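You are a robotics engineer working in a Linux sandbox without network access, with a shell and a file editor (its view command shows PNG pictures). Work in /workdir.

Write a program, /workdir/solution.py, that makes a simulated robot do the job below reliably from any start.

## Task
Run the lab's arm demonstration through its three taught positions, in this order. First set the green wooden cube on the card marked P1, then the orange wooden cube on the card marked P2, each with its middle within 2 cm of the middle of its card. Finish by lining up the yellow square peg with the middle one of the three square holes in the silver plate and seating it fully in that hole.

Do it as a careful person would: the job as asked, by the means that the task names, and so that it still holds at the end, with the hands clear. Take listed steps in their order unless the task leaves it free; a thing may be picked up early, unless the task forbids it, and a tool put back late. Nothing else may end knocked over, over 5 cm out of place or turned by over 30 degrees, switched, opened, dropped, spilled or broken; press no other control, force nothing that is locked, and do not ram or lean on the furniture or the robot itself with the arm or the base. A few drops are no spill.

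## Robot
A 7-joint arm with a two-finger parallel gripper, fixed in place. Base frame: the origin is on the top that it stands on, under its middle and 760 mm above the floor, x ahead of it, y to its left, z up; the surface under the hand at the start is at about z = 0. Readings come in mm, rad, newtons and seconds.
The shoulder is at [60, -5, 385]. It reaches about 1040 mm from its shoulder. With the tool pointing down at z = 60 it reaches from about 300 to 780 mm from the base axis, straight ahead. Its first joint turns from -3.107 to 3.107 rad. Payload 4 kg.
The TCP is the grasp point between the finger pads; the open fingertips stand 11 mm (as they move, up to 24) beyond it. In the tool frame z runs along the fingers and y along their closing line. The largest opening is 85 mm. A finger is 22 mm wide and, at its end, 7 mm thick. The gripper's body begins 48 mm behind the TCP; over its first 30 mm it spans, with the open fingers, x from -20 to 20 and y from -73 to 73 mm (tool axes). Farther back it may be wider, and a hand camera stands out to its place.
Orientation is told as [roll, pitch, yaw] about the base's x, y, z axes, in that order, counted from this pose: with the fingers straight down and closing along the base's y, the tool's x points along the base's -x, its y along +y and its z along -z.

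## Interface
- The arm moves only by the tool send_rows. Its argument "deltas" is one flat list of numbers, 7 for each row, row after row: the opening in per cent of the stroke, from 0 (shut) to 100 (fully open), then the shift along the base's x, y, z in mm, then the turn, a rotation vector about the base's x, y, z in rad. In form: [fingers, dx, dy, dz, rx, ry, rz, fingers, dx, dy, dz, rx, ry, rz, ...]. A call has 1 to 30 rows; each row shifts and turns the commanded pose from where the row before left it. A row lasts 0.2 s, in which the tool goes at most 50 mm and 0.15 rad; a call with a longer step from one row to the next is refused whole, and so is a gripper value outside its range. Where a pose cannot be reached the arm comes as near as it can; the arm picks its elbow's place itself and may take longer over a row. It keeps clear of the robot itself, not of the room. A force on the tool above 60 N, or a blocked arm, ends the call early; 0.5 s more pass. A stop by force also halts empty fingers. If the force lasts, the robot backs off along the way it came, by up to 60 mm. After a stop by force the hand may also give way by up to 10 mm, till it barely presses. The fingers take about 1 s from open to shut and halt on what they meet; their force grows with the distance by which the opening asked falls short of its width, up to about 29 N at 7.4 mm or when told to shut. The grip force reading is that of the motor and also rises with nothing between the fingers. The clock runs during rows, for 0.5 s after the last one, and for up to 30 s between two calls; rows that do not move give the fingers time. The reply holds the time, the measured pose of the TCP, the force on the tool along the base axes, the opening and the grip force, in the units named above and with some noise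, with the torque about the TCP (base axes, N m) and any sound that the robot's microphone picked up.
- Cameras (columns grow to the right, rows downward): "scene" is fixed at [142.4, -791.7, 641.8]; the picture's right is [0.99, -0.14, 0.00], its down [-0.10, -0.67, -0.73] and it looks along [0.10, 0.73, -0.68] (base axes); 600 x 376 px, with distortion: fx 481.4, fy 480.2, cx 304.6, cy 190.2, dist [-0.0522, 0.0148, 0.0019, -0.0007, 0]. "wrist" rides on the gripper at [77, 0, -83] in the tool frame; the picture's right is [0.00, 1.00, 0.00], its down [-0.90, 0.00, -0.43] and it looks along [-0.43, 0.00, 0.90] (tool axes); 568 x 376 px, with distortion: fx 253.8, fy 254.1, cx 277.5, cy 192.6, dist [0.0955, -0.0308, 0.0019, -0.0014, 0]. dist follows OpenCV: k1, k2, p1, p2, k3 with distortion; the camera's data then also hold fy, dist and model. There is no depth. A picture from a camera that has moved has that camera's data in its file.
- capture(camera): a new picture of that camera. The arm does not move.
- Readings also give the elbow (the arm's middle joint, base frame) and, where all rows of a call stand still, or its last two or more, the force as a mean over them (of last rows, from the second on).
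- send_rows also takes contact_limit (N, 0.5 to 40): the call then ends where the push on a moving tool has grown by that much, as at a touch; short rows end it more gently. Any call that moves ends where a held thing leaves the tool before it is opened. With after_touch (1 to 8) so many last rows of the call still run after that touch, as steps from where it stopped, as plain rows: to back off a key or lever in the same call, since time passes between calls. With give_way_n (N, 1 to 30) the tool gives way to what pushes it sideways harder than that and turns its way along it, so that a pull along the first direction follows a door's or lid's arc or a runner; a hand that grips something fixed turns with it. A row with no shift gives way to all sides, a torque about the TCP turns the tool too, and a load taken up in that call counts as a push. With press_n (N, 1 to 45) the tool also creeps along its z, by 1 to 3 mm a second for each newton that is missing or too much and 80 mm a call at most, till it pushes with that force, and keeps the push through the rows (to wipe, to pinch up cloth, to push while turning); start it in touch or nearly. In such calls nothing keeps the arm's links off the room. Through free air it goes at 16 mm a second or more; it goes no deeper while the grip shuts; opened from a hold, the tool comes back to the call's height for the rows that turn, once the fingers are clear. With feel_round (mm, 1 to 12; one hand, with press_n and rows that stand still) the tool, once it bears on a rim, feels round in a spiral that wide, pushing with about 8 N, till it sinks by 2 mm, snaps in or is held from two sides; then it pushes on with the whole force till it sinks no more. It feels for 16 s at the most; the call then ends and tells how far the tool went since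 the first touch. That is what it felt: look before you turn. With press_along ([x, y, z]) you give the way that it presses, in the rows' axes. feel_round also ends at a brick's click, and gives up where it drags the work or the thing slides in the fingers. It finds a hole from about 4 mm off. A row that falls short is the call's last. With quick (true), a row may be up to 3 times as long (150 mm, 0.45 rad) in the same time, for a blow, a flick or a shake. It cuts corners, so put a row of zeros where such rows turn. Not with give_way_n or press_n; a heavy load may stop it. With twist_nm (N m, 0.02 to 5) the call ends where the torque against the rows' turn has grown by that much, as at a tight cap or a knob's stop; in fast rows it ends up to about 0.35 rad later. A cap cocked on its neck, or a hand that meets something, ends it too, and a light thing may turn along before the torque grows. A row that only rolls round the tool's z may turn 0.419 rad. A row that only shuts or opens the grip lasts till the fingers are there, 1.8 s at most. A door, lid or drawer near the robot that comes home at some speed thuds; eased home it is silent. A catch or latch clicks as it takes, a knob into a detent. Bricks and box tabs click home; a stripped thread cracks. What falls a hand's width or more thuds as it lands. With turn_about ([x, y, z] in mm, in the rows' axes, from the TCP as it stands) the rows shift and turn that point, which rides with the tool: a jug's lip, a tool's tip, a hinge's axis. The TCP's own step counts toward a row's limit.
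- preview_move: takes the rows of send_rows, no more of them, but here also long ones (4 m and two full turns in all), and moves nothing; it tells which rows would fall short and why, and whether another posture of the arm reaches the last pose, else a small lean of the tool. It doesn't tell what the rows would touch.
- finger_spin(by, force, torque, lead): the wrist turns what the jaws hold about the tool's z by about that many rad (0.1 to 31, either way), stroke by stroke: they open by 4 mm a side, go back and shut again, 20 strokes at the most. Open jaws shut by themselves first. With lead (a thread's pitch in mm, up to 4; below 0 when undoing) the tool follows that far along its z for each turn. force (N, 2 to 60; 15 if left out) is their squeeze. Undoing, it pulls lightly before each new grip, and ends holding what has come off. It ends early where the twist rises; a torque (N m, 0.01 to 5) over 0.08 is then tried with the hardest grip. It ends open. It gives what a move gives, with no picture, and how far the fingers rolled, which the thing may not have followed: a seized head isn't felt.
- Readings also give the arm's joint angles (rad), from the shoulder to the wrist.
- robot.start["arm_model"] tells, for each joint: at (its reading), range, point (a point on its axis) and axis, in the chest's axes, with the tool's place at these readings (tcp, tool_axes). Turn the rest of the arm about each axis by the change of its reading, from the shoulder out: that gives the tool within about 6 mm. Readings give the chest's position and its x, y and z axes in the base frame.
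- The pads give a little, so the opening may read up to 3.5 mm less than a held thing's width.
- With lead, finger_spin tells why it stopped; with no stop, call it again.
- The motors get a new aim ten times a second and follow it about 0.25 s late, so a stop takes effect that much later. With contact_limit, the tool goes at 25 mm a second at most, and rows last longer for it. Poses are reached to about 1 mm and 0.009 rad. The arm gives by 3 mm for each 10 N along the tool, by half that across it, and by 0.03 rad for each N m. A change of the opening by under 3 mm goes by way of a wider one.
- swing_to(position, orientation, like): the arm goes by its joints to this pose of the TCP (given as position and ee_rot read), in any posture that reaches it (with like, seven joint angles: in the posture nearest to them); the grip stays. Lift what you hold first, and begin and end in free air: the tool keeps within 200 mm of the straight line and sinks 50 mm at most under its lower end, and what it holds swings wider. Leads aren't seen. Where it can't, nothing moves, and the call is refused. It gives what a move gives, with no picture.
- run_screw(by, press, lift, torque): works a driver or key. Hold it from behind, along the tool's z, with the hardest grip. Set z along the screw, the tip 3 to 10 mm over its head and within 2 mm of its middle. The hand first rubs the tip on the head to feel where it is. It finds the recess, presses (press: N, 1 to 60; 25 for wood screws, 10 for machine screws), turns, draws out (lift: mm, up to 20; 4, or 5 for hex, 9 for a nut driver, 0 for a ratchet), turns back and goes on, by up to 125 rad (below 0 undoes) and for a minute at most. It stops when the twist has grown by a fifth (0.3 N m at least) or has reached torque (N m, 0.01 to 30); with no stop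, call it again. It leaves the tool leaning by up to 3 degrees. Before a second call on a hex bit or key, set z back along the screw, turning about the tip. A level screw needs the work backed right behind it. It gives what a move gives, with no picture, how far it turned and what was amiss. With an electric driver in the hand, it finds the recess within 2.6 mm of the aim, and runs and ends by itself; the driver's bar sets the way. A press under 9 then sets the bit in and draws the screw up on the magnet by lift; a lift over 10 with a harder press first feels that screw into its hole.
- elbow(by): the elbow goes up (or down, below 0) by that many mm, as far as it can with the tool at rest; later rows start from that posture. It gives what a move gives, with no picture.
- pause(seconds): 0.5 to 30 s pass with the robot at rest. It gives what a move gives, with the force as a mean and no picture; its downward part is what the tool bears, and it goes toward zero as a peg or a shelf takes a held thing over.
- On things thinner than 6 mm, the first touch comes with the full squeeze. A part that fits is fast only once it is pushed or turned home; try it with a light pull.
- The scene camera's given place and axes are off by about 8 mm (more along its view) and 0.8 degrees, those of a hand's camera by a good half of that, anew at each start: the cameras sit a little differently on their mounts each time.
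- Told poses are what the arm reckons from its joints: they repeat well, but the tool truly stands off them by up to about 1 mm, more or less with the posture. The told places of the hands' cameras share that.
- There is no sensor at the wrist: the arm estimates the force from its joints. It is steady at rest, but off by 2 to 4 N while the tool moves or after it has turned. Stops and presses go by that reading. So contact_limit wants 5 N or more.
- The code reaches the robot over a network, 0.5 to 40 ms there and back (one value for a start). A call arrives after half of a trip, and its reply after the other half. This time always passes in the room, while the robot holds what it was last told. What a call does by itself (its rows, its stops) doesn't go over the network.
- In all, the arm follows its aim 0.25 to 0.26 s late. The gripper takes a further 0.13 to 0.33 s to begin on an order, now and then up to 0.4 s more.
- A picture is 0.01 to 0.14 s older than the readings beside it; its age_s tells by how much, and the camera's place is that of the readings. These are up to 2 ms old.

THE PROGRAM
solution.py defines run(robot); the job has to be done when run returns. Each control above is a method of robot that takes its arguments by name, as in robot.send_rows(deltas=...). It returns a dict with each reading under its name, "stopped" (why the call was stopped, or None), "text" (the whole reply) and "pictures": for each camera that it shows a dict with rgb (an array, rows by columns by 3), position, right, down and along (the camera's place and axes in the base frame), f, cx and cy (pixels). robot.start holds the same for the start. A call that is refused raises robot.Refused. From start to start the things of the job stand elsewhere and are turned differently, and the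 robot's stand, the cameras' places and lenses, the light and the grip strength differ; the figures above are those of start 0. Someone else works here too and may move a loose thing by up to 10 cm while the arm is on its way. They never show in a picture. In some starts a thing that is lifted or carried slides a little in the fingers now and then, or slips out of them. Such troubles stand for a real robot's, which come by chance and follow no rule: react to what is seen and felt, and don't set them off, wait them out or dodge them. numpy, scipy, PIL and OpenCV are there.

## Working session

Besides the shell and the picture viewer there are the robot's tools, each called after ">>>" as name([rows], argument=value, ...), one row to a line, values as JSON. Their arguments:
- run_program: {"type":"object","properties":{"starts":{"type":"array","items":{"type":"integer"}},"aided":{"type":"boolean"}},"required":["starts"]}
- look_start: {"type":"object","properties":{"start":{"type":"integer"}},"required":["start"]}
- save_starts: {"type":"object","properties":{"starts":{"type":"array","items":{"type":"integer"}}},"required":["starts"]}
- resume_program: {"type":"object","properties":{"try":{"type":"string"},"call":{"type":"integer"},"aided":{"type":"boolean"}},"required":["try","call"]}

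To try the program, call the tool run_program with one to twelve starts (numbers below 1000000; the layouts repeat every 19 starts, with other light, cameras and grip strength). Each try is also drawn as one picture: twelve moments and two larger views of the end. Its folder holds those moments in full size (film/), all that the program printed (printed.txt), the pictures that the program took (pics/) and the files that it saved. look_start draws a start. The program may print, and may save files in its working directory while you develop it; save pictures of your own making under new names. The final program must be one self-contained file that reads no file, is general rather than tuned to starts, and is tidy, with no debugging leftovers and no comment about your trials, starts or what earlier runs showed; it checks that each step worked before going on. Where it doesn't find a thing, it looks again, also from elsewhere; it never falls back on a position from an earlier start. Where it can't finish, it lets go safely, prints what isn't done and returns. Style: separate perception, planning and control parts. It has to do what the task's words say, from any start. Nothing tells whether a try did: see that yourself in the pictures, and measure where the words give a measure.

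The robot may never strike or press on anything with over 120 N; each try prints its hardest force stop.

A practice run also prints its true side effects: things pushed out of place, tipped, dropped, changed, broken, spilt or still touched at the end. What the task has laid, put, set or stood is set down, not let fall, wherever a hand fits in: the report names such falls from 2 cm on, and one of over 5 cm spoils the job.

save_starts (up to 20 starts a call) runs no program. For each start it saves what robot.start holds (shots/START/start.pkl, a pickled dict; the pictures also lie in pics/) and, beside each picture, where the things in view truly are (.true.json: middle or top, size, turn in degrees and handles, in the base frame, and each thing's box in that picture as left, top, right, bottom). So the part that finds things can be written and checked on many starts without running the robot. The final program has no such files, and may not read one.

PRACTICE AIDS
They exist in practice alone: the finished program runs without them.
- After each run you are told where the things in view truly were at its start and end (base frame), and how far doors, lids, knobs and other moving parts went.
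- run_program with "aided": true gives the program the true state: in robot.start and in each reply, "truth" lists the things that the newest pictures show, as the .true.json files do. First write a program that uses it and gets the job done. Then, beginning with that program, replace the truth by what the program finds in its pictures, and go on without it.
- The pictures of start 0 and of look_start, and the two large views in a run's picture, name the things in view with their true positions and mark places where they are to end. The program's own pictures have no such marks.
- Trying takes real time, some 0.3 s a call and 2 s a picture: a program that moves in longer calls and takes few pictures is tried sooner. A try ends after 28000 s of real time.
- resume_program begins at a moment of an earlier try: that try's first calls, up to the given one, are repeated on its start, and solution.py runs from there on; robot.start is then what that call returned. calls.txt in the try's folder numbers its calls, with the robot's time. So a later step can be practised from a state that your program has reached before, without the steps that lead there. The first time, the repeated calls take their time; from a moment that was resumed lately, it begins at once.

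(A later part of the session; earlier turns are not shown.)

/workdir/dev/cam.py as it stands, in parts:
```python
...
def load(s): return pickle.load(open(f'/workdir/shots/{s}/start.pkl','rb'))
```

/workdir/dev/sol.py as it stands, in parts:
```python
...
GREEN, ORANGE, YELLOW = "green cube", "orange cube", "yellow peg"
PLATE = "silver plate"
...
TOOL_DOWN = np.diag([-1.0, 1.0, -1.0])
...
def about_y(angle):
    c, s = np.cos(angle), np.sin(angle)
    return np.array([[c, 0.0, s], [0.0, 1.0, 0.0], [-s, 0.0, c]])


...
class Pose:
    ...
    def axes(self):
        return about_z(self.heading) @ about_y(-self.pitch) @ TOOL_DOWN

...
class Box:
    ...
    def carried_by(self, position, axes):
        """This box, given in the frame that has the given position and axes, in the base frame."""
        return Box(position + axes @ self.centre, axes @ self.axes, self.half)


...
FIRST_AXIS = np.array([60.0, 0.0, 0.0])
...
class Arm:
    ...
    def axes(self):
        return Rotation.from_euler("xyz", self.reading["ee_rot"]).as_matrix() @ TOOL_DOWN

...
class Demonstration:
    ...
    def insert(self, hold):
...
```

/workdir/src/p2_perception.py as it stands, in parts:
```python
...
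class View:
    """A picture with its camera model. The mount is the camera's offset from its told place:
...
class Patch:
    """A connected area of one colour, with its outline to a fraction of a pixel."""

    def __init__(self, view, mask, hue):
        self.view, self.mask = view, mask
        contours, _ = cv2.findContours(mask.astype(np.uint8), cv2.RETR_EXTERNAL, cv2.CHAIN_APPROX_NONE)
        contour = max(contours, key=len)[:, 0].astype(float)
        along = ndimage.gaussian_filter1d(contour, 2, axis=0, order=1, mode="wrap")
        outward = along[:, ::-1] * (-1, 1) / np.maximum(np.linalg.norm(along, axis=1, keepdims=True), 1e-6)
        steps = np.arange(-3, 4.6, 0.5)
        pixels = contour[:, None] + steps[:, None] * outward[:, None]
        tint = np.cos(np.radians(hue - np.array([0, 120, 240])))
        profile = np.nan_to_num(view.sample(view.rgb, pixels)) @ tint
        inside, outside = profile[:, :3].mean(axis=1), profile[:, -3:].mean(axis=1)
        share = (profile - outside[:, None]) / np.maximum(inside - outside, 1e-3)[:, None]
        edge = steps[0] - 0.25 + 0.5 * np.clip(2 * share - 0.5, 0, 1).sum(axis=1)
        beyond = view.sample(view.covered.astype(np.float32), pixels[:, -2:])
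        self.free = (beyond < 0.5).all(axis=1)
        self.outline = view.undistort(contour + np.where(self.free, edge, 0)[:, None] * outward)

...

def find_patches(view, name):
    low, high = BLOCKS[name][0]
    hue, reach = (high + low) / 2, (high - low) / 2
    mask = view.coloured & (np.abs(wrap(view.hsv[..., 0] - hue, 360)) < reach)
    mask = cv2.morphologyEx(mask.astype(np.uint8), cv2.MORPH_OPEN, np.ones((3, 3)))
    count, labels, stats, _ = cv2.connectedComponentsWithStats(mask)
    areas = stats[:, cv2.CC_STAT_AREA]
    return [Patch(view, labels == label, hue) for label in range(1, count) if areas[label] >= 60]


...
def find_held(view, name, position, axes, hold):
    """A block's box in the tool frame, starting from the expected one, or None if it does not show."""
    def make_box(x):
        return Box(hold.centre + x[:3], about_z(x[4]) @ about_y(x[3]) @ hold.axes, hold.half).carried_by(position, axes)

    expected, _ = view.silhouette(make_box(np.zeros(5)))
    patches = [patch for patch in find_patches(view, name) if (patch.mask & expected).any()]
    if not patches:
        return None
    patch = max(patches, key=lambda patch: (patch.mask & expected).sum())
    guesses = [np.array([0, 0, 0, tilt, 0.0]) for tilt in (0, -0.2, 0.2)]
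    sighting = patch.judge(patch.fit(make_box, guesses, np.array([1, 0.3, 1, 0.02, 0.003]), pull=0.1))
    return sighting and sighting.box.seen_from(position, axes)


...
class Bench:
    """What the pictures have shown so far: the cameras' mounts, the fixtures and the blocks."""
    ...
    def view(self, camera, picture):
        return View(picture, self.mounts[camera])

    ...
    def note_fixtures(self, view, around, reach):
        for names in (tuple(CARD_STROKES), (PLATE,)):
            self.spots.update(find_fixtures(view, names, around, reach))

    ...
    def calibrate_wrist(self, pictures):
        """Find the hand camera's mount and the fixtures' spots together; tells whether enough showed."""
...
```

```bash
cd /workdir; cat src/p4_control.py src/p5_task.py; cat dev/wrap.py dev/build.sh
```

```text
# ---------------------------------------------------------------------------------------------
# Control
# ---------------------------------------------------------------------------------------------

ROW_TIME = 0.2


class Trouble(Exception):
    """A step did not go as planned."""


class Arm:
    """The robot's controls, in terms of poses and paths."""

    def __init__(self, robot):
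        self.robot = robot
        self.reading = robot.start
        self.opening = min(robot.start["grip_width"], STROKE)
        self.load = None  # the width of the block in the fingers
        self.heading = 0.0
        self.heading = self.pose.heading
        self.heading -= 2 * np.pi * round((twist_of(self.pose) - self.reading["joint angles"][6]) / (2 * np.pi))

    @property
    def position(self):
        return np.array(self.reading["position"], float)

    @property
    def axes(self):
        return Rotation.from_euler("xyz", self.reading["ee_rot"]).as_matrix() @ TOOL_DOWN

    @property
    def pose(self):
        _, pitch, yaw = self.reading["ee_rot"]
        return Pose(self.position, self.heading + wrap(yaw - self.heading), -pitch)

    def rows(self, poses):
        """The rows that lead from the tool's present pose through the poses."""
        rows, position, axes = [], self.position, self.axes
        for pose in poses:
            turn = Rotation.from_matrix(pose.axes @ axes.T).as_rotvec()
            rows.append([100 * self.opening / STROKE, *(pose.position - position), *turn])
            position, axes = pose.position, pose.axes
        return rows

    def send(self, rows, **options):
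        self.reading = self.robot.send_rows(deltas=[float(value) for row in rows for value in row], **options)
        return self.reading["stopped"]

    def still(self, count):
        return [[100 * self.opening / STROKE, 0, 0, 0, 0, 0, 0]] * count

    def can_follow(self, path):
        poses = [pose for before, pose in zip([self.pose] + path, path)
                 if np.linalg.norm(pose.position - before.position) + 100 * before.turn_to(pose) > 1]
        deltas = [float(value) for row in self.rows(poses) for value in row]
        try:
            return not poses or "every row is in reach" in self.robot.preview_move(deltas=deltas)["text"]
        except self.robot.Refused:
            return False

    def follow(self, path, speed=170.0, **options):
        """Move along a path, easing in and out. Returns why the robot stopped early, or None."""
        poses = timed([self.pose] + list(path), speed)
        while poses:
            batch, poses = poses[:29], poses[29:]
            stopped = self.send(self.rows(batch) + self.still(not poses), **options)
            self.heading = min(batch, key=lambda pose: np.linalg.norm(pose.position - self.position)
                               + 100 * abs(wrap(pose.heading - self.reading["ee_rot"][2]))).heading
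            if self.load and not self.holds():
                raise Trouble("the block has left the fingers")
            if stopped:
                return stopped
        return None

    def move(self, path, speed=170.0, **options):
        """Move along a path that is meant to be free, and check the arrival."""
        stopped = self.follow(path, speed, **options)
        if stopped:
            raise Trouble(f"the arm was stopped: {stopped}")
        if np.linalg.norm(self.position - path[-1].position) > 6 or self.pose.turn_to(path[-1]) > 0.05:
            raise Trouble("the arm fell short of its pose")

    def open_to(self, opening):
        self.load = None
        if abs(opening - self.opening) > 1:
            self.opening = opening
            self.send(self.still(3))

    def grip(self, width):
        self.opening, self.load = 0.0, width
        self.send(self.still(3))
        if not self.holds():
            raise Trouble(f"the fingers shut to {self.reading['grip_width']} mm, not on the block")

    def holds(self):
        return self.load is not None and self.load - 5 < self.reading["grip_width"] < self.load + 2

    def raise_elbow(self):
        if abs(self.reading["joint angles"][2]) > 0.5:
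            self.reading = self.robot.elbow(by=150)

    def capture(self, camera):
        return self.robot.capture(camera=camera)["pictures"][camera]


def timed(path, speed):
    """The poses at each row's end along a path, slowing down at its ends and at its corners."""
    poses = sweep(path, 2.0)
    steps = np.array([np.r_[b.position - a.position, 260 * (b.heading - a.heading), 260 * (b.pitch - a.pitch)]
                      for a, b in zip(poses, poses[1:])]).reshape(-1, 5)
    lengths = np.maximum(np.linalg.norm(steps, axis=1), 1e-9)
    distance = np.r_[0, np.cumsum(lengths)]
    ways = steps / lengths[:, None]
    corners = np.r_[0, distance[1:-1][(ways[1:] * ways[:-1]).sum(axis=1) < 0.7], distance[-1]]
    to_corner = np.abs((distance[1:] - lengths / 2)[:, None] - corners).min(axis=1)
    times = np.r_[0, np.cumsum(lengths / np.minimum(speed, np.sqrt(2 * 220 * to_corner + 10 ** 2)))]
    count = max(int(np.ceil(times[-1] / ROW_TIME)), 1)
    marks = np.interp(np.arange(1, count + 1) / count * times[-1], times, np.arange(len(poses)))
    return [poses[int(mark)].toward(poses[min(int(mark) + 1, len(poses) - 1)], mark % 1) for mark in marks]


# ---------------------------------------------------------------------------------------------
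# Task
# ---------------------------------------------------------------------------------------------

ATTEMPTS = 6
SCENE_SLACK = 5.0
ON_CARD = 13.0


class Demonstration:
    def __init__(self, robot):
        self.arm = Arm(robot)
        self.bench = Bench()

    def obstacles(self, *but):
        return STAND + self.bench.obstacles(but)

    # Looking

    def look(self, camera="wrist", skip=()):
        """Take a picture and note the blocks in it. Returns the view and the blocks that it shows."""
        view = self.bench.view(camera, self.arm.capture(camera))
        return view, self.bench.note_blocks(view, SCENE_SLACK if camera == "scene" else 0.0, skip)

    def go_to_see(self, point, distance, twist):
        """Bring the hand camera to see a point; tells whether there was a way."""
        for pose in viewpoints(np.r_[point[:2], 0], distance, twist, self.obstacles()):
            for _, path in route_options(self.arm.pose, pose, STROKE, self.obstacles(), count=1):
                if self.arm.can_follow(path):
                    self.arm.open_to(STROKE)
                    self.arm.move(path)
                    return True
        return False

    def tour(self):
        """Take the hand camera round the table, yielding the point that it faces at each stop."""
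        here = polar(self.arm.position)[1]
        stops = [(bearing, 330, twist) for bearing, twist in ((-45, 1.3), (-45, -1.3), (-90, 0.0))]
        stops += [(bearing, 230, 0.0) for bearing in (-10, -140, -180)]
        for bearing, radius, twist in sorted(stops, key=lambda stop: abs(np.radians(stop[0]) - here)):
            point = FIRST_AXIS + radius * level(np.radians(bearing))
            if self.go_to_see(point, 340, twist):
                yield point

    def survey(self):
        """Find the cards and the plate, calibrate both cameras on them, and find the blocks."""
        scene = self.arm.capture("scene")
        self.bench.note_fixtures(View(scene), FIRST_AXIS + (80, -180, 0), 520)
        tour = self.tour()
        while self.bench.missing_fixtures():
            point = next(tour, None)
            if point is None:
                raise Trouble("not found: " + ", ".join(self.bench.missing_fixtures()))
            self.bench.note_fixtures(View(self.arm.capture("wrist")), point, 300)
        plate, cards = self.bench.spots[PLATE], (self.bench.spots["P1"] + self.bench.spots["P2"]) / 2
        middle = (plate + cards) / 2
        pictures = []
        for point, distance, twist in ((middle, 310, -1.5), (plate, 220, -1.5), (cards, 240, 0.0), (middle, 290, 1.4)):
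            if self.go_to_see(point, distance, twist):
                pictures.append(self.arm.capture("wrist"))
                self.bench.note_fixtures(View(pictures[-1]), point, 190 if point is middle else 80)
        if not self.bench.calibrate_wrist(pictures):
            self.bench.spots.clear()
            raise Trouble("the cards and the plate did not show well enough")
        self.bench.calibrate_scene(scene)
        self.bench.note_blocks(self.bench.view("scene", scene), SCENE_SLACK)
        for picture in pictures:
            self.bench.note_blocks(self.bench.view("wrist", picture))

    def search(self, name):
        """Find a block that is not known or not where it was, looking first round its last place."""
        last = self.bench.blocks.pop(name, None)
        if name in self.look("scene")[1]:
            return
        stops = (twist for twist in (0.0, 1.5, -1.5) if last and self.go_to_see(last.box.centre, 260, twist))
        for _ in itertools.chain(stops, self.tour()):
            if name in self.look()[1] or name in self.look("scene")[1]:
                return
        raise Trouble(f"the {name} was not found")

    # Handling

    def plan_pick(self, name, target):
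        for _ in range(2):
            plans = pick_plans(self.arm.pose, self.bench.blocks[name].box, target, self.obstacles(name))
            for path, grasp, onward in plans:
                if self.arm.can_follow(path + [grasp.pose] + onward):
                    return path, grasp
            self.arm.raise_elbow()
        return None

    def pick_up(self, name, choose_target):
        """Come to a block, looking until it is seen to be where the hand is about to grasp, and
        grip it. Returns its box in the tool frame and the target that the grasp suits."""
        just_seen = False
        for _ in range(10):
            if name not in self.bench.blocks:
                self.search(name)
            for target in choose_target():
                plan = self.plan_pick(name, target)
                if plan:
                    break
            else:
                raise Trouble(f"there is no clear way to move the {name}")
            path, grasp = plan
            if not (just_seen and len(path) == 1):
                self.arm.open_to(STROKE)
                self.arm.move(path)
                just_seen = name in self.look()[1]
                if not just_seen:
                    self.search(name)
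                continue
            planned = self.bench.blocks[name].box
            self.arm.open_to(grasp.opening)
            self.arm.move(path + [grasp.pose.backed_off(35)], speed=70)
            self.arm.move([grasp.pose], speed=25, contact_limit=10)
            hold = planned.seen_from(self.arm.position, self.arm.axes)
            view = self.bench.view("wrist", self.arm.capture("wrist"))
            if shows_colour(view, name, planned):
                self.arm.grip(grasp.width)
                self.bench.blocks.pop(name)
                return replace(hold, centre=hold.centre * (1, 0, 1), axes=squared_by_pads(hold.axes)), target
            self.arm.move([grasp.pose.backed_off(APPROACH)], speed=70)
            just_seen = name in self.look()[1]
            if not just_seen:
                self.search(name)
        raise Trouble(f"the {name} could not be approached")

    def carry(self, name, hold, target):
        """Bring a held block to hover over the target, checking how it sits in the fingers.
        Returns the release that sets it there."""
        self.look("scene", skip=[name])
        arrived = False
        for _ in range(5):
            plans = carry_plans(self.arm.pose, hold, target(), self.obstacles(name))
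            plan = next((plan for plan in plans if self.arm.can_follow(plan[0] + [plan[1].pose])), None)
            if plan is None:
                raise Trouble(f"there is no clear way to carry the {name}")
            path, release = plan
            if arrived and len(path) == 1:
                return release
            self.arm.move(path, speed=120)
            view, _ = self.look(skip=[name])
            measured = find_held(view, name, self.arm.position, self.arm.axes, hold)
            print("held", name, hold.centre.round(2), measured and (measured.centre.round(2), np.degrees(Rotation.from_matrix(measured.axes @ hold.axes.T).as_rotvec()).round(2)))
            hold = measured or hold
            if target().square:
                before = self.bench.hole()
                print("remeasure", self.bench.remeasure(view, PLATE), ((self.bench.hole() - before) * (1, 1, 57.3)).round(2))
            arrived = True
        raise Trouble(f"the {name} does not stay still in the fingers")

    def let_go(self, release):
        self.arm.open_to(release.opening)
        self.arm.move([self.arm.pose.backed_off(APPROACH)], speed=80)
        self.arm.open_to(STROKE)

    def set_down(self, name, hold, target):
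        release = self.carry(name, hold, lambda: target)
        self.arm.move([release.pose.shifted(6 * UP)], speed=25)
        stopped = self.arm.follow([release.pose.shifted(-6 * UP)], speed=6, contact_limit=6)
        print("touch", stopped, self.arm.position - release.pose.position, self.arm.reading["ft_force"])
        placed = release.hold.carried_by(self.arm.position, self.arm.axes)
        self.let_go(release)
        self.bench.blocks[name] = Sighting(Box.resting((*placed.centre[:2], release.pose.heading), BLOCKS[name][1]), 0, 1, 10)

    def insert(self, hold):
        release = self.carry(YELLOW, hold, self.hole_target)
        seat = release.pose
        depth = PLATE_SIZE[2] - HOLE_FLOOR
        self.arm.move([seat.shifted((depth + 4) * UP)], speed=20)
        print("above", (self.arm.position - seat.position).round(2), self.arm.reading["ee_rot"], wrap(seat.heading), seat.pitch, self.arm.reading["ft_force"])
        stopped = self.arm.follow([seat.shifted(-3 * UP)], speed=8, contact_limit=7)
        print("down", stopped, (self.arm.position - seat.position).round(2), self.arm.reading["ft_force"])
        self.arm.send(self.arm.still(5), press_n=15, feel_round=4, press_along=[0, 0, -1])
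        print("feel", (self.arm.position - seat.position).round(2), self.arm.reading["text"])
        self.let_go(release)

    # Steps

    def card_target(self, card):
        return Target(self.bench.spots[card], leeway=6.0)

    def hole_target(self):
        return Target(self.bench.hole(), HOLE_FLOOR, PLATE_SIZE[2], square=True)

    def place_cube(self, name, card):
        hold, target = self.pick_up(name, lambda: [self.card_target(card)])
        self.set_down(name, hold, target)
        seen = self.look()[1].get(name)
        print(name, "off by", seen and flat_distance(seen.box.centre, self.bench.spots[card]))

    def seat_peg(self):
        hold, target = self.pick_up(YELLOW, lambda: [self.hole_target()])
        self.insert(hold)
        print("top", find_peg_top(self.look(skip=[YELLOW])[0], self.bench.hole()))


def squared_by_pads(axes):
    """A block's axes in the tool frame once the flat pads have turned it square to them."""
    side = axes[:, np.abs(axes[1]).argmax()]
    return Rotation.from_rotvec(np.cross(side * np.sign(side[1]), (0, 1, 0))).as_matrix() @ axes


def shows_colour(view, name, box):
    silhouette, _ = view.silhouette(box.grown(-2))
    mask = sum((patch.mask for patch in find_patches(view, name)), np.zeros(view.shape, bool)) > 0
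    print("shows", (silhouette & mask).sum() / silhouette.sum(), (silhouette & ~view.covered).sum() / silhouette.sum())
    return (silhouette & mask).sum() > 0.4 * silhouette.sum() and (silhouette & ~view.covered).sum() < 0.1 * silhouette.sum()


def run(robot):
    demonstration = Demonstration(robot)
    demonstration.survey()
    demonstration.place_cube(GREEN, "P1")
    demonstration.place_cube(ORANGE, "P2")
    demonstration.seat_peg()


_run = run
def run(robot):
    import builtins, pickle, time, traceback
    log = open("log.txt", "w"); rec = []; state = {"n": 0, "t": 0}
    np.set_printoptions(suppress=True, linewidth=200)
    globals()["print"] = lambda *a: (builtins.print(f"[{state['n']} {state['t']:.0f}s]", *a, file=log), log.flush())
    def short(T):
        T = T["things"] if isinstance(T, dict) else T
        return [(t["name"][-4:], t["centre"], t["yaw"], t["tilt"]) for t in T if t["name"] in ("wooden cube", "square peg")]
    class Spy:
        start = robot.start; Refused = robot.Refused
        def __getattr__(self, name):
            def call(**kw):
                r = getattr(robot, name)(**kw); state["n"] += 1; state["t"] = r.get("t", state["t"])
                rec.append((name, kw, r))
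                if name == "preview_move" and "every row" not in r["text"]: print("   preview:", r["text"][:170])
                if name in ("send_rows", "elbow", "swing_to"):
                    extra = [l for l in r["text"].split("\n") if l.split(":")[0] not in ("t", "position", "ee_rot", "ft_force", "mean force", "torque", "grip_width", "gripper_force", "joint angles", "elbow", "chest position", "chest axes", "joints allow a turn about the tool's z of")]
                    print("      .", name, len(kw.get("deltas", [])) // 7, r["position"], r["ee_rot"], r["grip_width"], r["ft_force"], r["joint angles"], *extra)
                if name == "capture" and "truth" in r:
                    now = {(a, tuple(b), c, d) for a, b, c, d in short(r["truth"])}
                    if now - state.get("seen", set()): print("   truth", sorted(now - state.get("seen", set())))
                    state["seen"] = state.get("seen", set()) | now
                return r
            return call
    t0 = time.process_time()
    try: _run(Spy())
    except Exception: print(traceback.format_exc()); builtins.print("EXCEPTION", traceback.format_exc()[-300:])
    print("cpu", round(time.process_time() - t0))
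    pickle.dump((robot.start, rec), open("rec.pkl", "wb"))
cd /workdir/src; cat p[0-9]_*.py > /workdir/dev/sol.py
if [ "$1" = dev ]; then cat /workdir/dev/sol.py /workdir/dev/wrap.py > /workdir/solution.py; fi
if [ "$1" = final ]; then cp /workdir/dev/sol.py /workdir/solution.py; fi
```

```bash
cd /workdir; ls runs runs/009_start0; cut -c1-260 runs/009_start0/log.txt
```

```text
runs:
002_start8
004_start0
005_start0
006_start0
007_start3
008_start0
008_start14
008_start15
008_start17
008_start2
008_start9
009_start0
009_start13
009_start2

runs/009_start0:
calls.txt
film
film.png
log.txt
pics
printed.txt
rec.pkl
solution.py
[1 0s]    truth [(' peg', (375.0, -355.0, 38.0), 116.0, 0), (' peg', (395.0, -206.0, 38.0), -54.0, 0), (' peg', (494.0, -305.0, 38.0), -40.0, 0), ('cube', (192.0, -57.0, 20.0), -145.0, 0), ('cube', (302.0, -323.0, 20.0), -85.0, 0)]
[3 6s]       . send_rows 16 [204.6, -352.2, 217.5] [0.002, 0.0, 0.459] 85.3 [1.2, -0.1, -0.4] [-0.78, 0.469, 0.548, 2.016, -0.353, 0.75, -1.138]
[6 10s]       . send_rows 11 [309.1, -400.5, 129.9] [0.0, -0.004, 0.578] 85.3 [-0.1, -0.4, -2.0] [-0.757, 0.773, 0.405, 1.775, -0.456, 0.688, -1.147]
[9 15s]       . send_rows 19 [115.6, -273.5, 149.4] [-0.005, 0.005, 1.771] 85.3 [-0.5, -3.8, -5.9] [-1.354, 0.466, 0.033, 2.391, -0.075, 0.279, 0.087]
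[12 20s]       . send_rows 18 [199.7, -352.8, 198.5] [0.003, -0.004, -2.918] 85.3 [-1.8, -1.9, -6.8] [-1.51, 0.517, -0.431, 2.019, 0.344, 0.672, 1.079]
[15 30s]       . send_rows 21 [213.8, -88.1, 106.0] [-0.005, -0.415, 2.186] 85.3 [-0.4, -2.3, -4.5] [-0.824, 0.724, -0.152, 2.363, -0.028, 0.461, -0.241]
[18 34s]       . send_rows 3 [213.9, -88.2, 106.1] [-0.005, -0.415, 2.186] 70.5 [-0.9, -1.6, -5.3] [-0.824, 0.724, -0.152, 2.363, -0.028, 0.461, -0.241]
[19 36s]       . send_rows 7 [201.4, -71.6, 60.2] [0.002, -0.422, 2.173] 70.5 [-0.6, -3.6, -5.0] [-0.794, 0.888, -0.134, 2.41, -0.033, 0.255, -0.246]
[20 38s]       . send_rows 9 [194.0, -59.7, 28.9] [0.002, -0.422, 2.173] 70.5 [1.6, -0.1, 0.3] [-0.777, 1.009, -0.129, 2.431, -0.037, 0.112, -0.246]
[21 38s]    truth [('cube', (151.0, 32.0, 20.0), -149.0, 0)]
[21 38s] shows 0.12956313584679832 0.7994215040893676
[22 41s]       . send_rows 9 [214.2, -88.8, 105.5] [0.0, -0.417, 2.178] 70.5 [0.7, 2.2, -0.4] [-0.813, 0.724, -0.14, 2.358, -0.038, 0.466, -0.237]
[25 44s]       . send_rows 3 [214.1, -88.7, 105.4] [0.0, -0.417, 2.178] 85.3 [0.8, 2.6, -0.8] [-0.813, 0.726, -0.14, 2.358, -0.038, 0.466, -0.237]
[26 49s]       . send_rows 25 [197.7, 61.7, 106.7] [-0.002, -0.555, -2.6] 85.3 [-0.1, 1.0, -0.3] [0.206, 0.831, -0.37, 2.295, 0.44, 0.675, -0.431]
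[29 52s]       . send_rows 3 [197.8, 61.7, 106.8] [-0.002, -0.555, -2.6] 70.5 [-0.7, 0.9, 0.1] [0.206, 0.829, -0.37, 2.297, 0.44, 0.675, -0.431]
[30 54s]       . send_rows 7 [175.1, 46.1, 64.3] [0.004, -0.56, -2.604] 70.5 [0.7, 1.0, -0.8] [0.279, 0.955, -0.25, 2.365, 0.538, 0.469, -0.504]
[31 57s]       . send_rows 9 [159.0, 36.5, 34.1] [0.004, -0.56, -2.604] 70.5 [-1.2, 1.2, 1.1] [0.349, 1.056, -0.145, 2.4, 0.6, 0.305, -0.548]
[32 57s] shows 1.0 0.0
[33 59s]       . send_rows 3 [159.2, 36.1, 34.2] [-0.002, -0.555, -2.608] 40.0 [-1.4, 1.2, -1.0] [0.342, 1.054, -0.143, 2.403, 0.602, 0.298, -0.545]
[34 59s]    truth [('cube', (151.0, 31.0, 20.0), -149.0, 0)]
[36 65s]       . send_rows 29 [112.0, -255.4, 52.0] [-0.004, -0.56, 2.449] 40.0 [1.1, 0.7, -2.1] [-1.145, 0.969, -0.038, 1.991, 0.372, 0.738, 0.073]
[37 67s]       . send_rows 5 [81.1, -271.5, 46.3] [0.002, -0.56, 2.362] 40.0 [-1.4, -0.9, 0.8] [-1.237, 0.986, -0.01, 1.963, 0.365, 0.74, 0.112]
[38 67s]    truth [('cube', (74.0, -265.0, 29.0), 136.0, 1)]
[38 67s] held green cube [-0.05  0.   16.67] (array([ 1.96, -0.07, 18.48]), array([ 0.  ,  2.39, -0.21]))
[40 68s]       . send_rows 4 [80.6, -271.2, 42.8] [0.0, -0.6, 2.354] 40.0 [0.1, -0.1, -0.2] [-1.23, 1.016, -0.009, 1.923, 0.354, 0.789, 0.112]
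[41 70s]       . send_rows 12 [80.8, -271.5, 37.7] [0.0, -0.599, 2.354] 40.0 [-1.3, 0.6, 2.1] [-1.229, 1.028, -0.005, 1.92, 0.354, 0.78, 0.11] stopped in row 8: the force on the tool changed by as much as was asked; the commanded pose now lies on the row's lin
[41 70s] touch stopped in row 8: the force on the tool changed by as much as was asked; the commanded pose now lies on the row's line, as far along as the tool got [ 0.03949088 -0.36291532  1.31600564] [-1.3, 0.6, 2.1]
[42 72s]       . send_rows 3 [80.8, -271.5, 37.6] [0.0, -0.599, 2.354] 64.0 [-0.5, 1.1, 1.0] [-1.229, 1.028, -0.005, 1.92, 0.354, 0.78, 0.11]
[43 74s]       . send_rows 8 [114.7, -305.2, 108.4] [0.007, -0.604, 2.352] 64.0 [-1.9, 1.0, -0.5] [-1.204, 0.901, -0.042, 1.796, 0.293, 1.035, 0.155]
[44 76s]       . send_rows 3 [114.7, -305.3, 108.3] [0.007, -0.604, 2.352] 84.8 [-1.5, 1.0, -0.5] [-1.204, 0.901, -0.042, 1.796, 0.293, 1.035, 0.155]
[45 76s]    truth [('cube', (73.0, -264.0, 20.0), 135.0, 0)]
[45 76s] green cube off by 2.402161781724304
[47 82s]       . send_rows 22 [307.3, -321.9, 109.9] [-0.005, -0.002, -3.023] 84.8 [-1.6, 0.5, -0.2] [-1.159, 0.747, -0.346, 1.984, 0.499, 0.497, 0.572]
[50 86s]       . send_rows 3 [307.0, -321.6, 110.2] [-0.005, -0.002, -3.023] 58.0 [-1.0, 0.1, -0.3] [-1.161, 0.747, -0.346, 1.986, 0.499, 0.497, 0.572]
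[51 88s]       . send_rows 7 [307.6, -322.2, 61.3] [0.003, 0.003, -3.04] 58.0 [-1.3, -0.4, 0.2] [-1.091, 0.848, -0.244, 1.998, 0.548, 0.354, 0.508]
[52 90s]       . send_rows 9 [307.3, -323.5, 25.3] [0.003, 0.003, -3.04] 58.0 [0.0, -0.3, -1.1] [-1.049, 0.932, -0.182, 1.988, 0.574, 0.267, 0.485]
[53 90s] shows 1.0 0.0
[54 92s]       . send_rows 3 [308.0, -323.4, 25.8] [0.0, -0.004, -3.04] 40.0 [0.2, 1.0, 0.1] [-1.047, 0.932, -0.183, 1.981, 0.571, 0.279, 0.485]
[55 92s]    truth [('cube', (302.0, -324.0, 20.0), -84.0, 0)]
[57 98s]       . send_rows 24 [148.9, -338.0, 44.1] [-0.001, 0.007, 2.356] 40.0 [-0.7, 4.5, 19.7] [-1.356, 0.841, -0.047, 2.19, 0.281, 0.11, 0.26]
[57 98s] Traceback (most recent call last):
  File "solution.py", line 1360, in run
    try: _run(Spy())
         ~~~~^^^^^^^
  File "solution.py", line 1330, in run
    demonstration.place_cube(ORANGE, "P2")
    ~~~~~~~~~~~~~~~~~~~~~~~~^^^^^^^^^^^^^^
  File "solution.py", line 1303, in place_cube
    self.set_down(name, hold, target)
    ~~~~~~~~~~~~~^^^^^^^^^^^^^^^^^^^^
  File "solution.py", line 1273, in set_down
    release = self.carry(name, hold, lambda: target)
  File "solution.py", line 1256, in carry
    self.arm.move(path, speed=120)
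    ~~~~~~~~~~~~~^^^^^^^^^^^^^^^^^
  File "solution.py", line 1074, in move
    raise Trouble("the arm fell short of its pose")
<run_path>.Trouble: the arm fell short of its pose

[57 98s] cpu 21
```

```bash
cd /workdir; cat runs/009_start0/printed.txt | cut -c1-600; tail -5 runs/009_start0/calls.txt | cut -c1-300; cut -c1-260 runs/009_start2/log.txt; ls runs/009_start0/film
```

```text
EXCEPTION se = self.carry(name, hold, lambda: target)
  File "solution.py", line 1256, in carry
    self.arm.move(path, speed=120)
    ~~~~~~~~~~~~~^^^^^^^^^^^^^^^^^
  File "solution.py", line 1074, in move
    raise Trouble("the arm fell short of its pose")
<run_path>.Trouble: the arm fell short of its pose

53 90.2 s capture
54 91.9 s send_rows
55 91.9 s capture
56 92.3 s preview_move
57 97.6 s send_rows
[1 0s]    truth [(' peg', (392.0, -310.0, 38.0), -169.0, 0), (' peg', (434.0, -167.0, 38.0), -54.0, 0), (' peg', (533.0, -266.0, 38.0), -40.0, 0), ('cube', (168.0, -266.0, 20.0), -60.0, 0), ('cube', (297.0, -280.0, 20.0), 12.0, 0)]
[3 7s]       . send_rows 18 [176.1, -362.6, 217.5] [0.0, 0.004, 0.379] 85.0 [-0.3, -0.3, -2.3] [-0.73, 0.506, 0.735, 2.023, -0.473, 0.785, -1.016]
[6 10s]       . send_rows 11 [282.3, -412.5, 129.8] [0.0, -0.004, 0.518] 85.0 [-1.4, -0.1, -1.4] [-0.719, 0.801, 0.564, 1.789, -0.614, 0.737, -1.007]
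[9 15s]       . send_rows 19 [87.2, -283.6, 150.0] [0.0, 0.002, 1.664] 85.0 [-2.6, 3.4, -4.4] [-1.335, 0.471, 0.188, 2.375, -0.283, 0.312, 0.293]
[12 20s]       . send_rows 18 [170.9, -363.6, 198.0] [0.005, -0.003, -2.999] 85.0 [-1.6, 4.2, -6.0] [-1.429, 0.485, -0.209, 2.025, 0.169, 0.644, 1.251]
[15 28s]       . send_rows 18 [173.6, -277.4, 111.2] [-0.002, -0.138, 2.093] 85.0 [-2.6, 2.2, -4.7] [-1.082, 0.649, 0.12, 2.213, -0.134, 0.422, 0.262]
[18 31s]       . send_rows 3 [173.7, -277.4, 111.4] [-0.002, -0.138, 2.094] 70.3 [-2.7, 1.8, -5.2] [-1.082, 0.649, 0.12, 2.213, -0.134, 0.422, 0.262]
[19 33s]       . send_rows 6 [171.1, -270.1, 61.4] [-0.002, -0.138, 2.094] 70.3 [-1.6, 3.1, -3.3] [-1.112, 0.791, 0.077, 2.241, -0.159, 0.251, 0.279]
[20 34s]       . send_rows 8 [169.9, -269.4, 50.7] [-0.007, -0.136, 2.093] 70.3 [-0.5, 2.5, 1.6] [-1.133, 0.822, 0.059, 2.243, -0.161, 0.215, 0.286] stopped in row 5: the force on the tool changed by as much as was asked; the commanded pose now lies on the row
[20 34s] Traceback (most recent call last):
  File "solution.py", line 1360, in run
    try: _run(Spy())
         ~~~~^^^^^^^
  File "solution.py", line 1329, in run
    demonstration.place_cube(GREEN, "P1")
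    ~~~~~~~~~~~~~~~~~~~~~~~~^^^^^^^^^^^^^
  File "solution.py", line 1302, in place_cube
    hold, target = self.pick_up(name, lambda: [self.card_target(card)])
                   ~~~~~~~~~~~~^^^^^^^^^^^^^^^^^^^^^^^^^^^^^^^^^^^^^^^^
  File "solution.py", line 1230, in pick_up
    self.arm.move([grasp.pose], speed=25, contact_limit=10)
    ~~~~~~~~~~~~~^^^^^^^^^^^^^^^^^^^^^^^^^^^^^^^^^^^^^^^^^^
  File "solution.py", line 1072, in move
    raise Trouble(f"the arm was stopped: {stopped}")
<run_path>.Trouble: the arm was stopped: stopped in row 5: the force on the tool changed by as much as was asked; the commanded pose now lies on the row's line, as far along as the tool got

[20 34s] cpu 10
00_0s.png
01_6s.png
02_15s.png
03_33s.png
04_44s.png
05_49s.png
06_59s.png
07_65s.png
08_76s.png
09_88s.png
10_92s.png
11_98s.png
```

View /workdir/runs/009_start0/film.png

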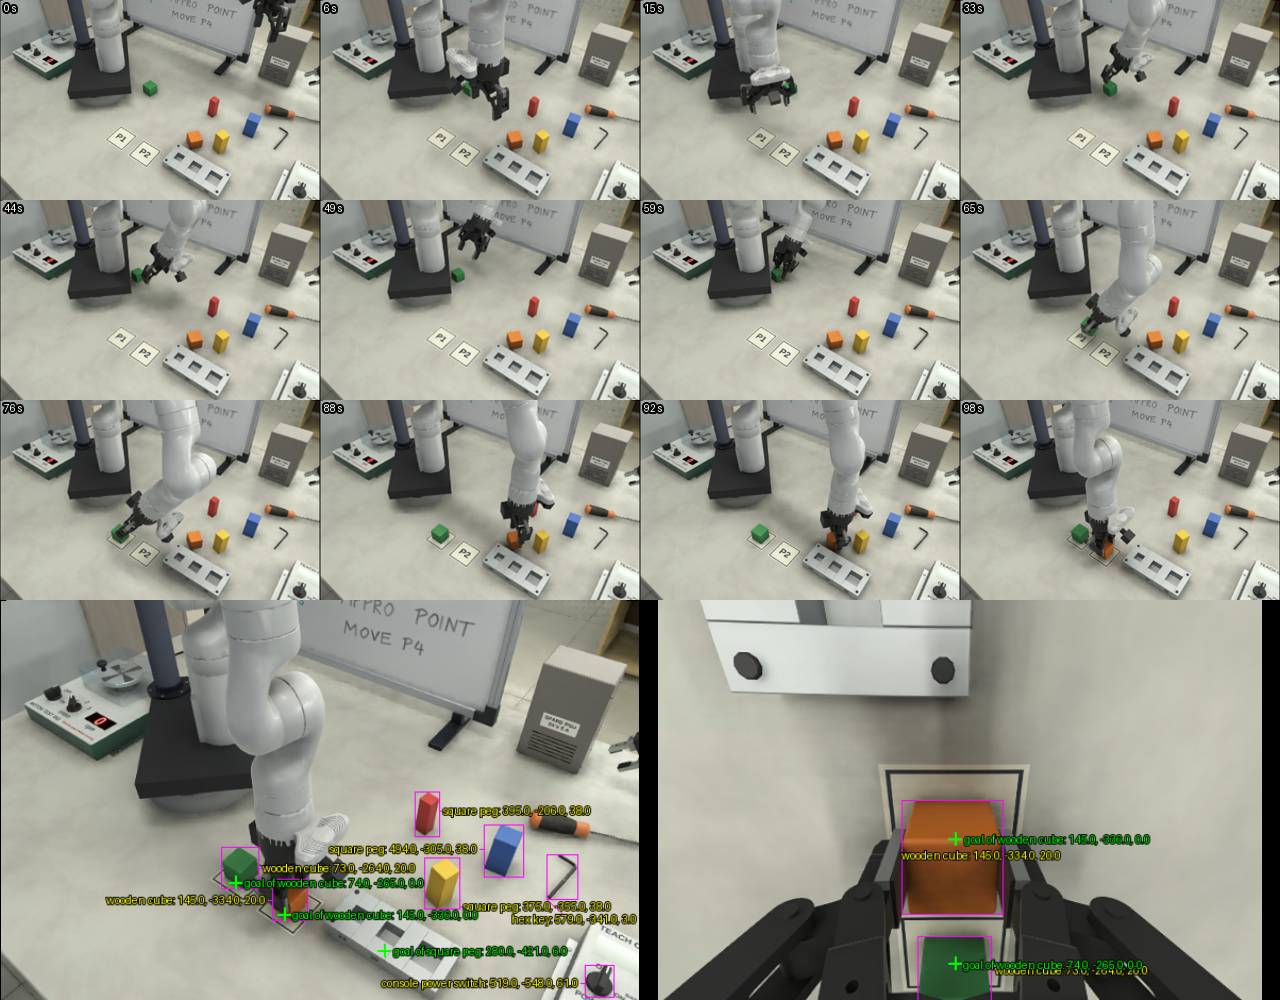

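```bash
cd /workdir; cut -c1-260 runs/009_start13/log.txt
```

```text
[1 0s]    truth [(' peg', (378.0, -223.0, 38.0), -54.0, 0), (' peg', (395.0, -272.0, 38.0), -97.0, 0), (' peg', (477.0, -322.0, 38.0), -40.0, 0), ('cube', (50.0, -176.0, 20.0), -135.0, 0), ('cube', (221.0, -250.0, 20.0), -136.0, 0)]
[3 5s]       . send_rows 11 [188.9, -372.6, 217.4] [0.004, -0.004, 0.403] 85.2 [0.6, -0.7, -0.5] [-1.25, 0.461, -0.009, 1.955, 0.002, 0.731, -1.499]
[6 9s]       . send_rows 11 [293.8, -423.7, 129.9] [-0.005, 0.005, 0.524] 85.2 [-1.2, -0.3, -1.4] [-1.094, 0.764, -0.044, 1.723, 0.059, 0.649, -1.602]
[9 14s]       . send_rows 19 [100.7, -293.9, 150.1] [0.002, 0.004, 1.712] 85.2 [-1.5, -4.9, -2.7] [-1.695, 0.515, -0.342, 2.323, 0.489, 0.365, -0.494]
[12 18s]       . send_rows 17 [183.0, -374.0, 198.0] [0.002, -0.005, -2.981] 85.2 [-4.9, -3.8, -0.1] [-1.854, 0.693, -0.899, 1.96, 0.733, 0.852, 0.71]
[15 28s]       . send_rows 19 [-0.8, -225.0, 99.0] [0.002, 0.7, -2.347] 85.2 [-1.4, -4.0, 0.5] [-2.728, 1.333, -1.087, 1.929, 0.752, 1.232, 2.0]
[18 32s]       . send_rows 3 [-1.0, -225.1, 99.2] [0.002, 0.698, -2.347] 70.4 [-1.4, -3.8, 0.4] [-2.728, 1.333, -1.087, 1.929, 0.752, 1.232, 1.998]
[19 34s]       . send_rows 10 [27.2, -198.4, 63.8] [-0.007, 0.559, -2.358] 70.4 [-1.9, -3.5, 1.9] [-2.674, 1.292, -0.997, 2.154, 0.948, 0.949, 1.782]
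[20 36s]       . send_rows 9 [39.9, -184.9, 34.1] [0.003, 0.557, -2.353] 70.4 [-2.4, 0.7, -3.1] [-2.648, 1.351, -0.925, 2.196, 1.063, 0.862, 1.705]
[21 36s] shows 1.0 0.0
[22 38s]       . send_rows 3 [39.9, -185.0, 34.2] [0.003, 0.557, -2.353] 40.0 [-1.9, 0.2, -3.0] [-2.648, 1.351, -0.925, 2.196, 1.063, 0.862, 1.705]
[23 38s]    truth [('cube', (49.0, -175.0, 20.0), -135.0, 0)]
[25 42s]       . send_rows 15 [63.8, -275.0, 46.4] [0.003, 0.557, -2.353] 40.0 [0.0, 0.4, -0.9] [-2.492, 1.36, -1.018, 1.957, 0.897, 0.983, 1.768]
[26 42s]    truth [('cube', (73.0, -265.0, 32.0), -135.0, 0)]
[26 42s] held green cube [ 4.46  0.   19.39] (array([ 2.  , -0.35, 15.3 ]), array([ -0.03, -16.43,  -0.22]))
[28 45s]       . send_rows 10 [64.7, -273.5, 40.7] [0.001, 0.843, -2.351] 40.0 [1.0, 1.0, -0.7] [-2.519, 1.55, -1.04, 1.7, 0.717, 1.251, 2.0]
[29 45s]    truth [('cube', (77.0, -261.0, 31.0), -135.0, 16)]
[29 45s] held green cube [ 2.   -0.35 15.3 ] (array([ 1.81, -0.32, 15.6 ]), array([-0.  , -0.96, -0.07]))
[31 47s]       . send_rows 3 [64.7, -273.8, 35.0] [-0.004, 0.864, -2.361] 40.0 [0.1, 2.1, -2.4] [-2.519, 1.571, -1.033, 1.674, 0.709, 1.264, 2.014]
[32 48s]       . send_rows 12 [64.4, -274.2, 34.7] [-0.003, 0.862, -2.36] 40.0 [-0.6, -0.1, 0.2] [-2.519, 1.569, -1.031, 1.674, 0.709, 1.262, 2.016] stopped in row 4: the force on the tool changed by as much as was asked; the commanded pose now lies on the row
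[32 48s] touch stopped in row 4: the force on the tool changed by as much as was asked; the commanded pose now lies on the row's line, as far along as the tool got [-0.22159024 -0.10409055  5.82099562] [-0.6, -0.1, 0.2]
[33 50s]       . send_rows 3 [64.4, -274.2, 34.7] [-0.003, 0.862, -2.36] 64.0 [-0.4, -0.2, -0.6] [-2.519, 1.569, -1.031, 1.674, 0.709, 1.262, 2.016]
[34 52s]       . send_rows 8 [18.6, -319.5, 90.1] [0.0, 0.86, -2.359] 64.0 [0.1, 0.3, 0.1] [-2.519, 1.482, -1.093, 1.503, 0.614, 1.464, 2.103]
[35 54s]       . send_rows 3 [18.6, -319.5, 90.0] [0.0, 0.86, -2.359] 85.2 [0.0, 0.4, 0.3] [-2.519, 1.482, -1.093, 1.503, 0.614, 1.464, 2.103]
[36 54s]    truth [('cube', (74.0, -264.0, 20.0), -135.0, 0)]
[36 54s] green cube off by 1.7213127152551626
[38 61s]       . send_rows 28 [221.7, -249.8, 110.5] [0.0, 0.002, 2.325] 84.8 [-3.0, -3.0, -0.5] [-1.038, 0.613, -0.047, 2.351, 0.15, 0.178, 0.035]
[41 64s]       . send_rows 3 [221.8, -249.9, 110.6] [0.0, 0.002, 2.325] 70.0 [-2.9, -3.3, -1.0] [-1.038, 0.613, -0.049, 2.351, 0.15, 0.178, 0.035]
[42 66s]       . send_rows 7 [218.9, -249.8, 60.9] [0.0, 0.002, 2.334] 70.0 [-2.6, -2.2, 0.3] [-1.011, 0.777, -0.002, 2.363, 0.164, 0.002, 0.038]
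[43 68s]       . send_rows 9 [220.0, -249.5, 25.7] [0.0, 0.002, 2.334] 70.0 [-0.4, -1.6, 1.2] [-0.99, 0.895, 0.021, 2.351, 0.159, -0.106, 0.038]
[44 68s] shows 1.0 0.0
[45 71s]       . send_rows 3 [220.0, -249.5, 25.7] [-0.002, 0.002, 2.341] 40.0 [0.3, -1.7, 0.9] [-0.991, 0.895, 0.021, 2.351, 0.162, -0.106, 0.04]
[48 74s]       . send_rows 12 [145.1, -335.0, 43.6] [0.003, 0.0, 2.36] 40.0 [3.4, 3.3, 13.9] [-1.353, 0.841, -0.04, 2.199, 0.323, 0.106, 0.222]
[49 74s]    truth [('cube', (146.0, -336.0, 20.0), -135.0, 0)]
[49 74s] held orange cube [-0.05  0.    5.7 ] (array([ 2.24,  0.43, 16.52]), array([ 0.06, 28.48, -0.24]))
[51 77s]       . send_rows 13 [148.4, -339.6, 48.1] [0.002, -0.5, 2.353] 40.0 [0.5, 0.4, 13.9] [-1.194, 1.016, -0.049, 1.709, 0.278, 0.908, 0.145]
[52 77s]    truth [('cube', (141.0, -332.0, 27.0), -135.0, 29)]
[52 77s] held orange cube [ 2.24  0.43 16.52] None
[54 79s]       . send_rows 3 [147.8, -339.1, 42.1] [0.004, -0.503, 2.353] 40.0 [-1.1, -0.6, 15.1] [-1.192, 1.03, -0.045, 1.705, 0.278, 0.901, 0.143]
[55 82s]       . send_rows 12 [146.8, -338.4, 29.6] [0.0, -0.496, 2.351] 40.0 [-4.7, 4.8, 15.0] [-1.194, 1.054, -0.042, 1.707, 0.279, 0.869, 0.141]
[55 82s] touch None [-2.06537793  0.79119477 -6.04283193] [-4.7, 4.8, 15.0]
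[56 83s]       . send_rows 3 [146.8, -338.1, 29.7] [0.002, -0.496, 2.351] 64.0 [-0.3, 1.3, -0.6] [-1.194, 1.052, -0.042, 1.71, 0.279, 0.867, 0.141]
[57 86s]       . send_rows 8 [178.3, -368.4, 97.7] [-0.005, -0.483, 2.354] 64.0 [-1.2, 1.3, -2.1] [-1.18, 0.949, -0.068, 1.59, 0.236, 1.079, 0.178]
[57 86s] Traceback (most recent call last):
  File "solution.py", line 1360, in run
    try: _run(Spy())
         ~~~~^^^^^^^
  File "solution.py", line 1330, in run
    demonstration.place_cube(ORANGE, "P2")
    ~~~~~~~~~~~~~~~~~~~~~~~~^^^^^^^^^^^^^^
  File "solution.py", line 1303, in place_cube
    self.set_down(name, hold, target)
    ~~~~~~~~~~~~~^^^^^^^^^^^^^^^^^^^^
  File "solution.py", line 1278, in set_down
    self.let_go(release)
    ~~~~~~~~~~~^^^^^^^^^
  File "solution.py", line 1269, in let_go
    self.arm.move([self.arm.pose.backed_off(APPROACH)], speed=80)
    ~~~~~~~~~~~~~^^^^^^^^^^^^^^^^^^^^^^^^^^^^^^^^^^^^^^^^^^^^^^^^
  File "solution.py", line 1074, in move
    raise Trouble("the arm fell short of its pose")
<run_path>.Trouble: the arm fell short of its pose

[57 86s] cpu 17
```

```bash
cd /workdir; cat > dev/held.py <<'E'
import pickle, sys, numpy as np, cv2
ims=[]
for d,idx in (("009_start13",(21,26,29,44,49,52)),("009_start0",(32,38,53))):
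    st,rec=pickle.load(open(f"runs/{d}/rec.pkl","rb"))
    for i in idx:
        n,kw,r=rec[i-1]
        im=r["pictures"]["wrist"]["rgb"][100:376,130:430].copy()
        cv2.putText(im,f"{d[4:]} {i}",(3,14),0,0.5,(255,0,0),1)
        ims.append(cv2.resize(im,None,fx=1.4,fy=1.4,interpolation=cv2.INTER_CUBIC))
out=np.vstack([np.hstack(ims[k:k+3]) for k in (0,3,6)])
cv2.imwrite("dev/held.png",out[...,::-1])
E
python3 dev/held.py
```

```text
(no output)
```

View /workdir/dev/held.png

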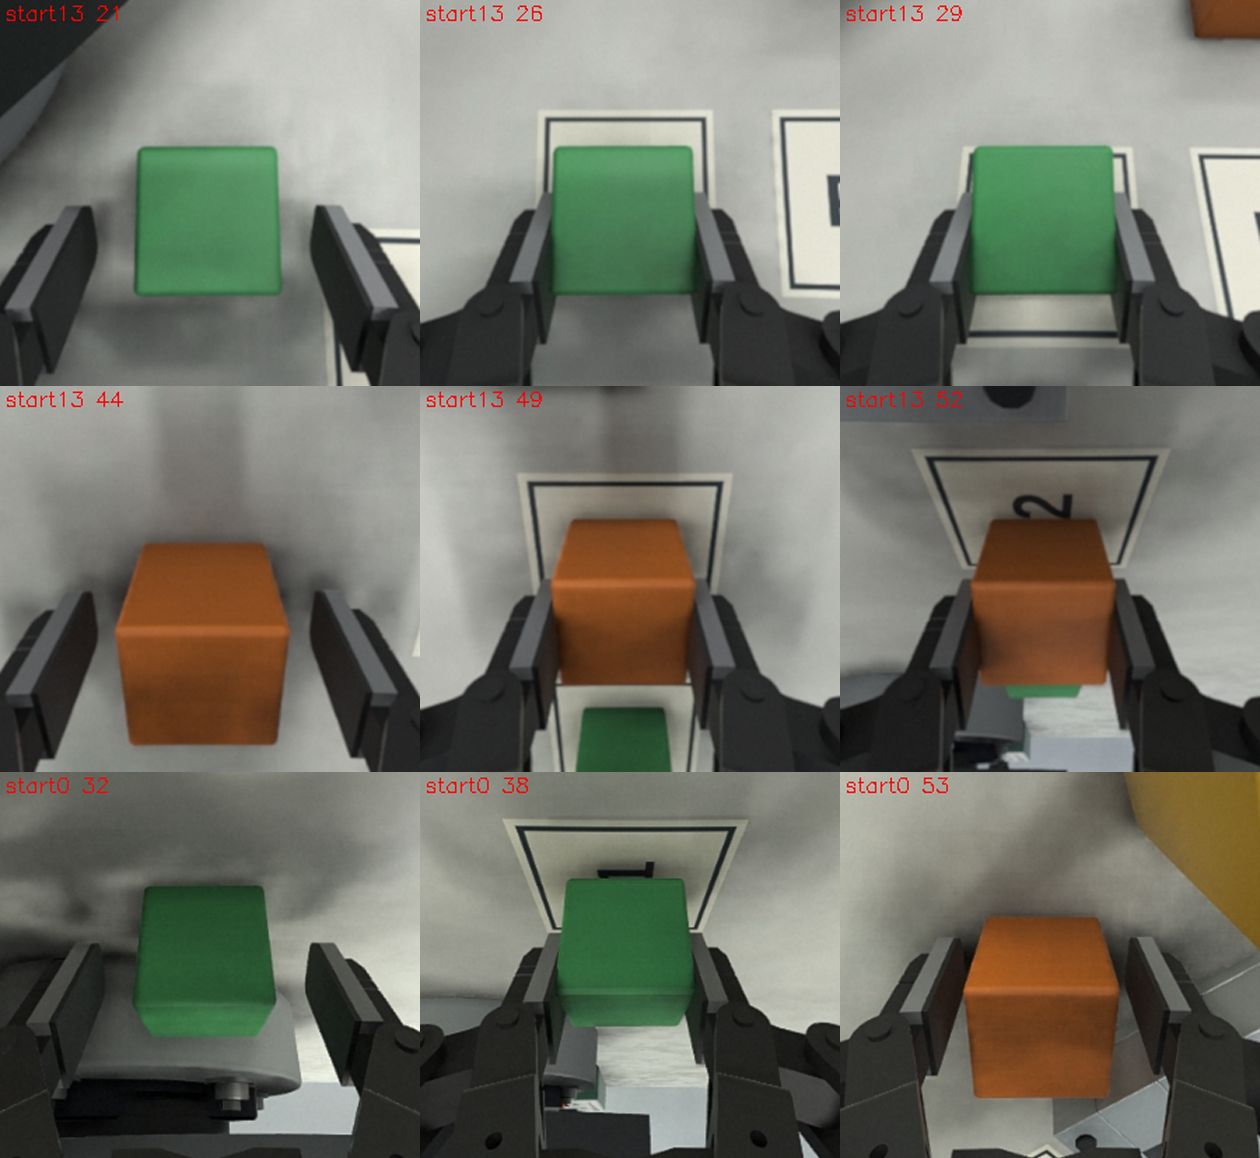

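```bash
cd /workdir; python3 - <<'E'
import re
p='src/p2_perception.py'; s=open(p).read()
s=s.replace('''    """A connected area of one colour, with its outline to a fraction of a pixel."""

    def __init__(self, view, mask, hue):''','''    """A connected area of one colour, with its outline to a fraction of a pixel. The outline is
    free where it is surely the block's own edge; it is all free if nothing is in front."""

    def __init__(self, view, mask, hue, in_front):''')
s=s.replace('''        self.free = (beyond < 0.5).all(axis=1)
''','''        self.free = (beyond < (1.5 if in_front else 0.5)).all(axis=1)
''')
s=s.replace('''def find_patches(view, name):''','''def find_patches(view, name, in_front=False):''')
s=s.replace("Patch(view, labels == label, hue) for","Patch(view, labels == label, hue, in_front) for")
s=s.replace("patches = [patch for patch in find_patches(view, name) if (patch.mask & expected).any()]","patches = [patch for patch in find_patches(view, name, in_front=True) if (patch.mask & expected).any()]")
open(p,'w').write(s)
E
sh dev/build.sh
cat > dev/t6.py <<'E'
import pickle, sys, numpy as np, cv2
sys.path.insert(0,'dev')
from sol import *
np.set_printoptions(suppress=True, precision=2, linewidth=200)
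for d,idx in (("009_start13",((21,GREEN),(26,GREEN),(29,GREEN),(44,ORANGE),(49,ORANGE),(52,ORANGE))),("009_start0",((32,GREEN),(38,GREEN),(53,ORANGE)))):
    st,rec=pickle.load(open(f"runs/{d}/rec.pkl","rb"))
    b=Bench(); b.note_fixtures(View(rec[0][2]["pictures"]["scene"]), FIRST_AXIS+(80,-180,0),520)
    pics=[rec[i-1][2]["pictures"]["wrist"] for i in (4,7,10,13)]
    mid=(b.spots[PLATE]+b.spots["P1"])/2
    for p in pics: b.note_fixtures(View(p),mid,190)
    print(b.calibrate_wrist(pics), b.mounts["wrist"])
    for i,name in idx:
        r=rec[i-1][2]; last=[x[2] for x in rec[:i] if x[0]=="send_rows"][-1]
        pos=np.array(last["position"]); axes=Rotation.from_euler("xyz",last["ee_rot"]).as_matrix()@TOOL_DOWN
        T=r["truth"]; T=T["things"] if isinstance(T,dict) else T
        t=min([t for t in T if t["name"]=="wooden cube"],key=lambda t:np.linalg.norm(np.array(t["centre"])-pos))
        hold=Box(np.array([0,0,12.]),np.eye(3),np.ones(3)*20)
        if name==GREEN: hold=replace(hold,axes=about_y(0.56 if d.endswith("13") else -0.56))
        v=b.view("wrist",r["pictures"]["wrist"])
        m=find_held(v,name,pos,axes,hold)
        if m is None: print(i,None); continue
        w=m.carried_by(pos,axes)
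        print(i,"tool",m.centre,"world",w.centre,"true",t["centre"],t["tilt"],"tilt",np.degrees(np.arccos(np.abs(w.axes[2]).max())).round(1))
E
python3 dev/t6.py
```

```text
True [ 1.6  -5.39  6.87  0.01  0.   -0.  ]
21 tool [ 4.29  0.86 18.6 ] world [  50.04 -175.99   20.58] true [50.0, -176.0, 20.0] 0 tilt 1.1
26 tool [ 4.29 -0.34 18.35] world [  73.   -265.33   33.09] true [73.0, -265.0, 32.0] 0 tilt 2.1
29 tool [ 4.68 -0.33 19.1 ] world [  76.7  -260.93   31.48] true [77.0, -261.0, 31.0] 16 tilt 16.1
44 tool [0.35 0.41 5.02] world [ 219.95 -250.04   20.68] true [221.0, -250.0, 20.0] 0 tilt 0.9
49 tool [ 1.49  0.32 17.62] world [ 145.89 -336.32   25.98] true [146.0, -336.0, 20.0] 0 tilt 26.9
52 None
True [ 0.78  3.81 -0.24  0.01 -0.   -0.  ]
32 None
38 tool [ 1.66 -0.11 19.03] world [  74.96 -265.33   29.3 ] true [74.0, -265.0, 29.0] 1 tilt 1.7
53 None
```

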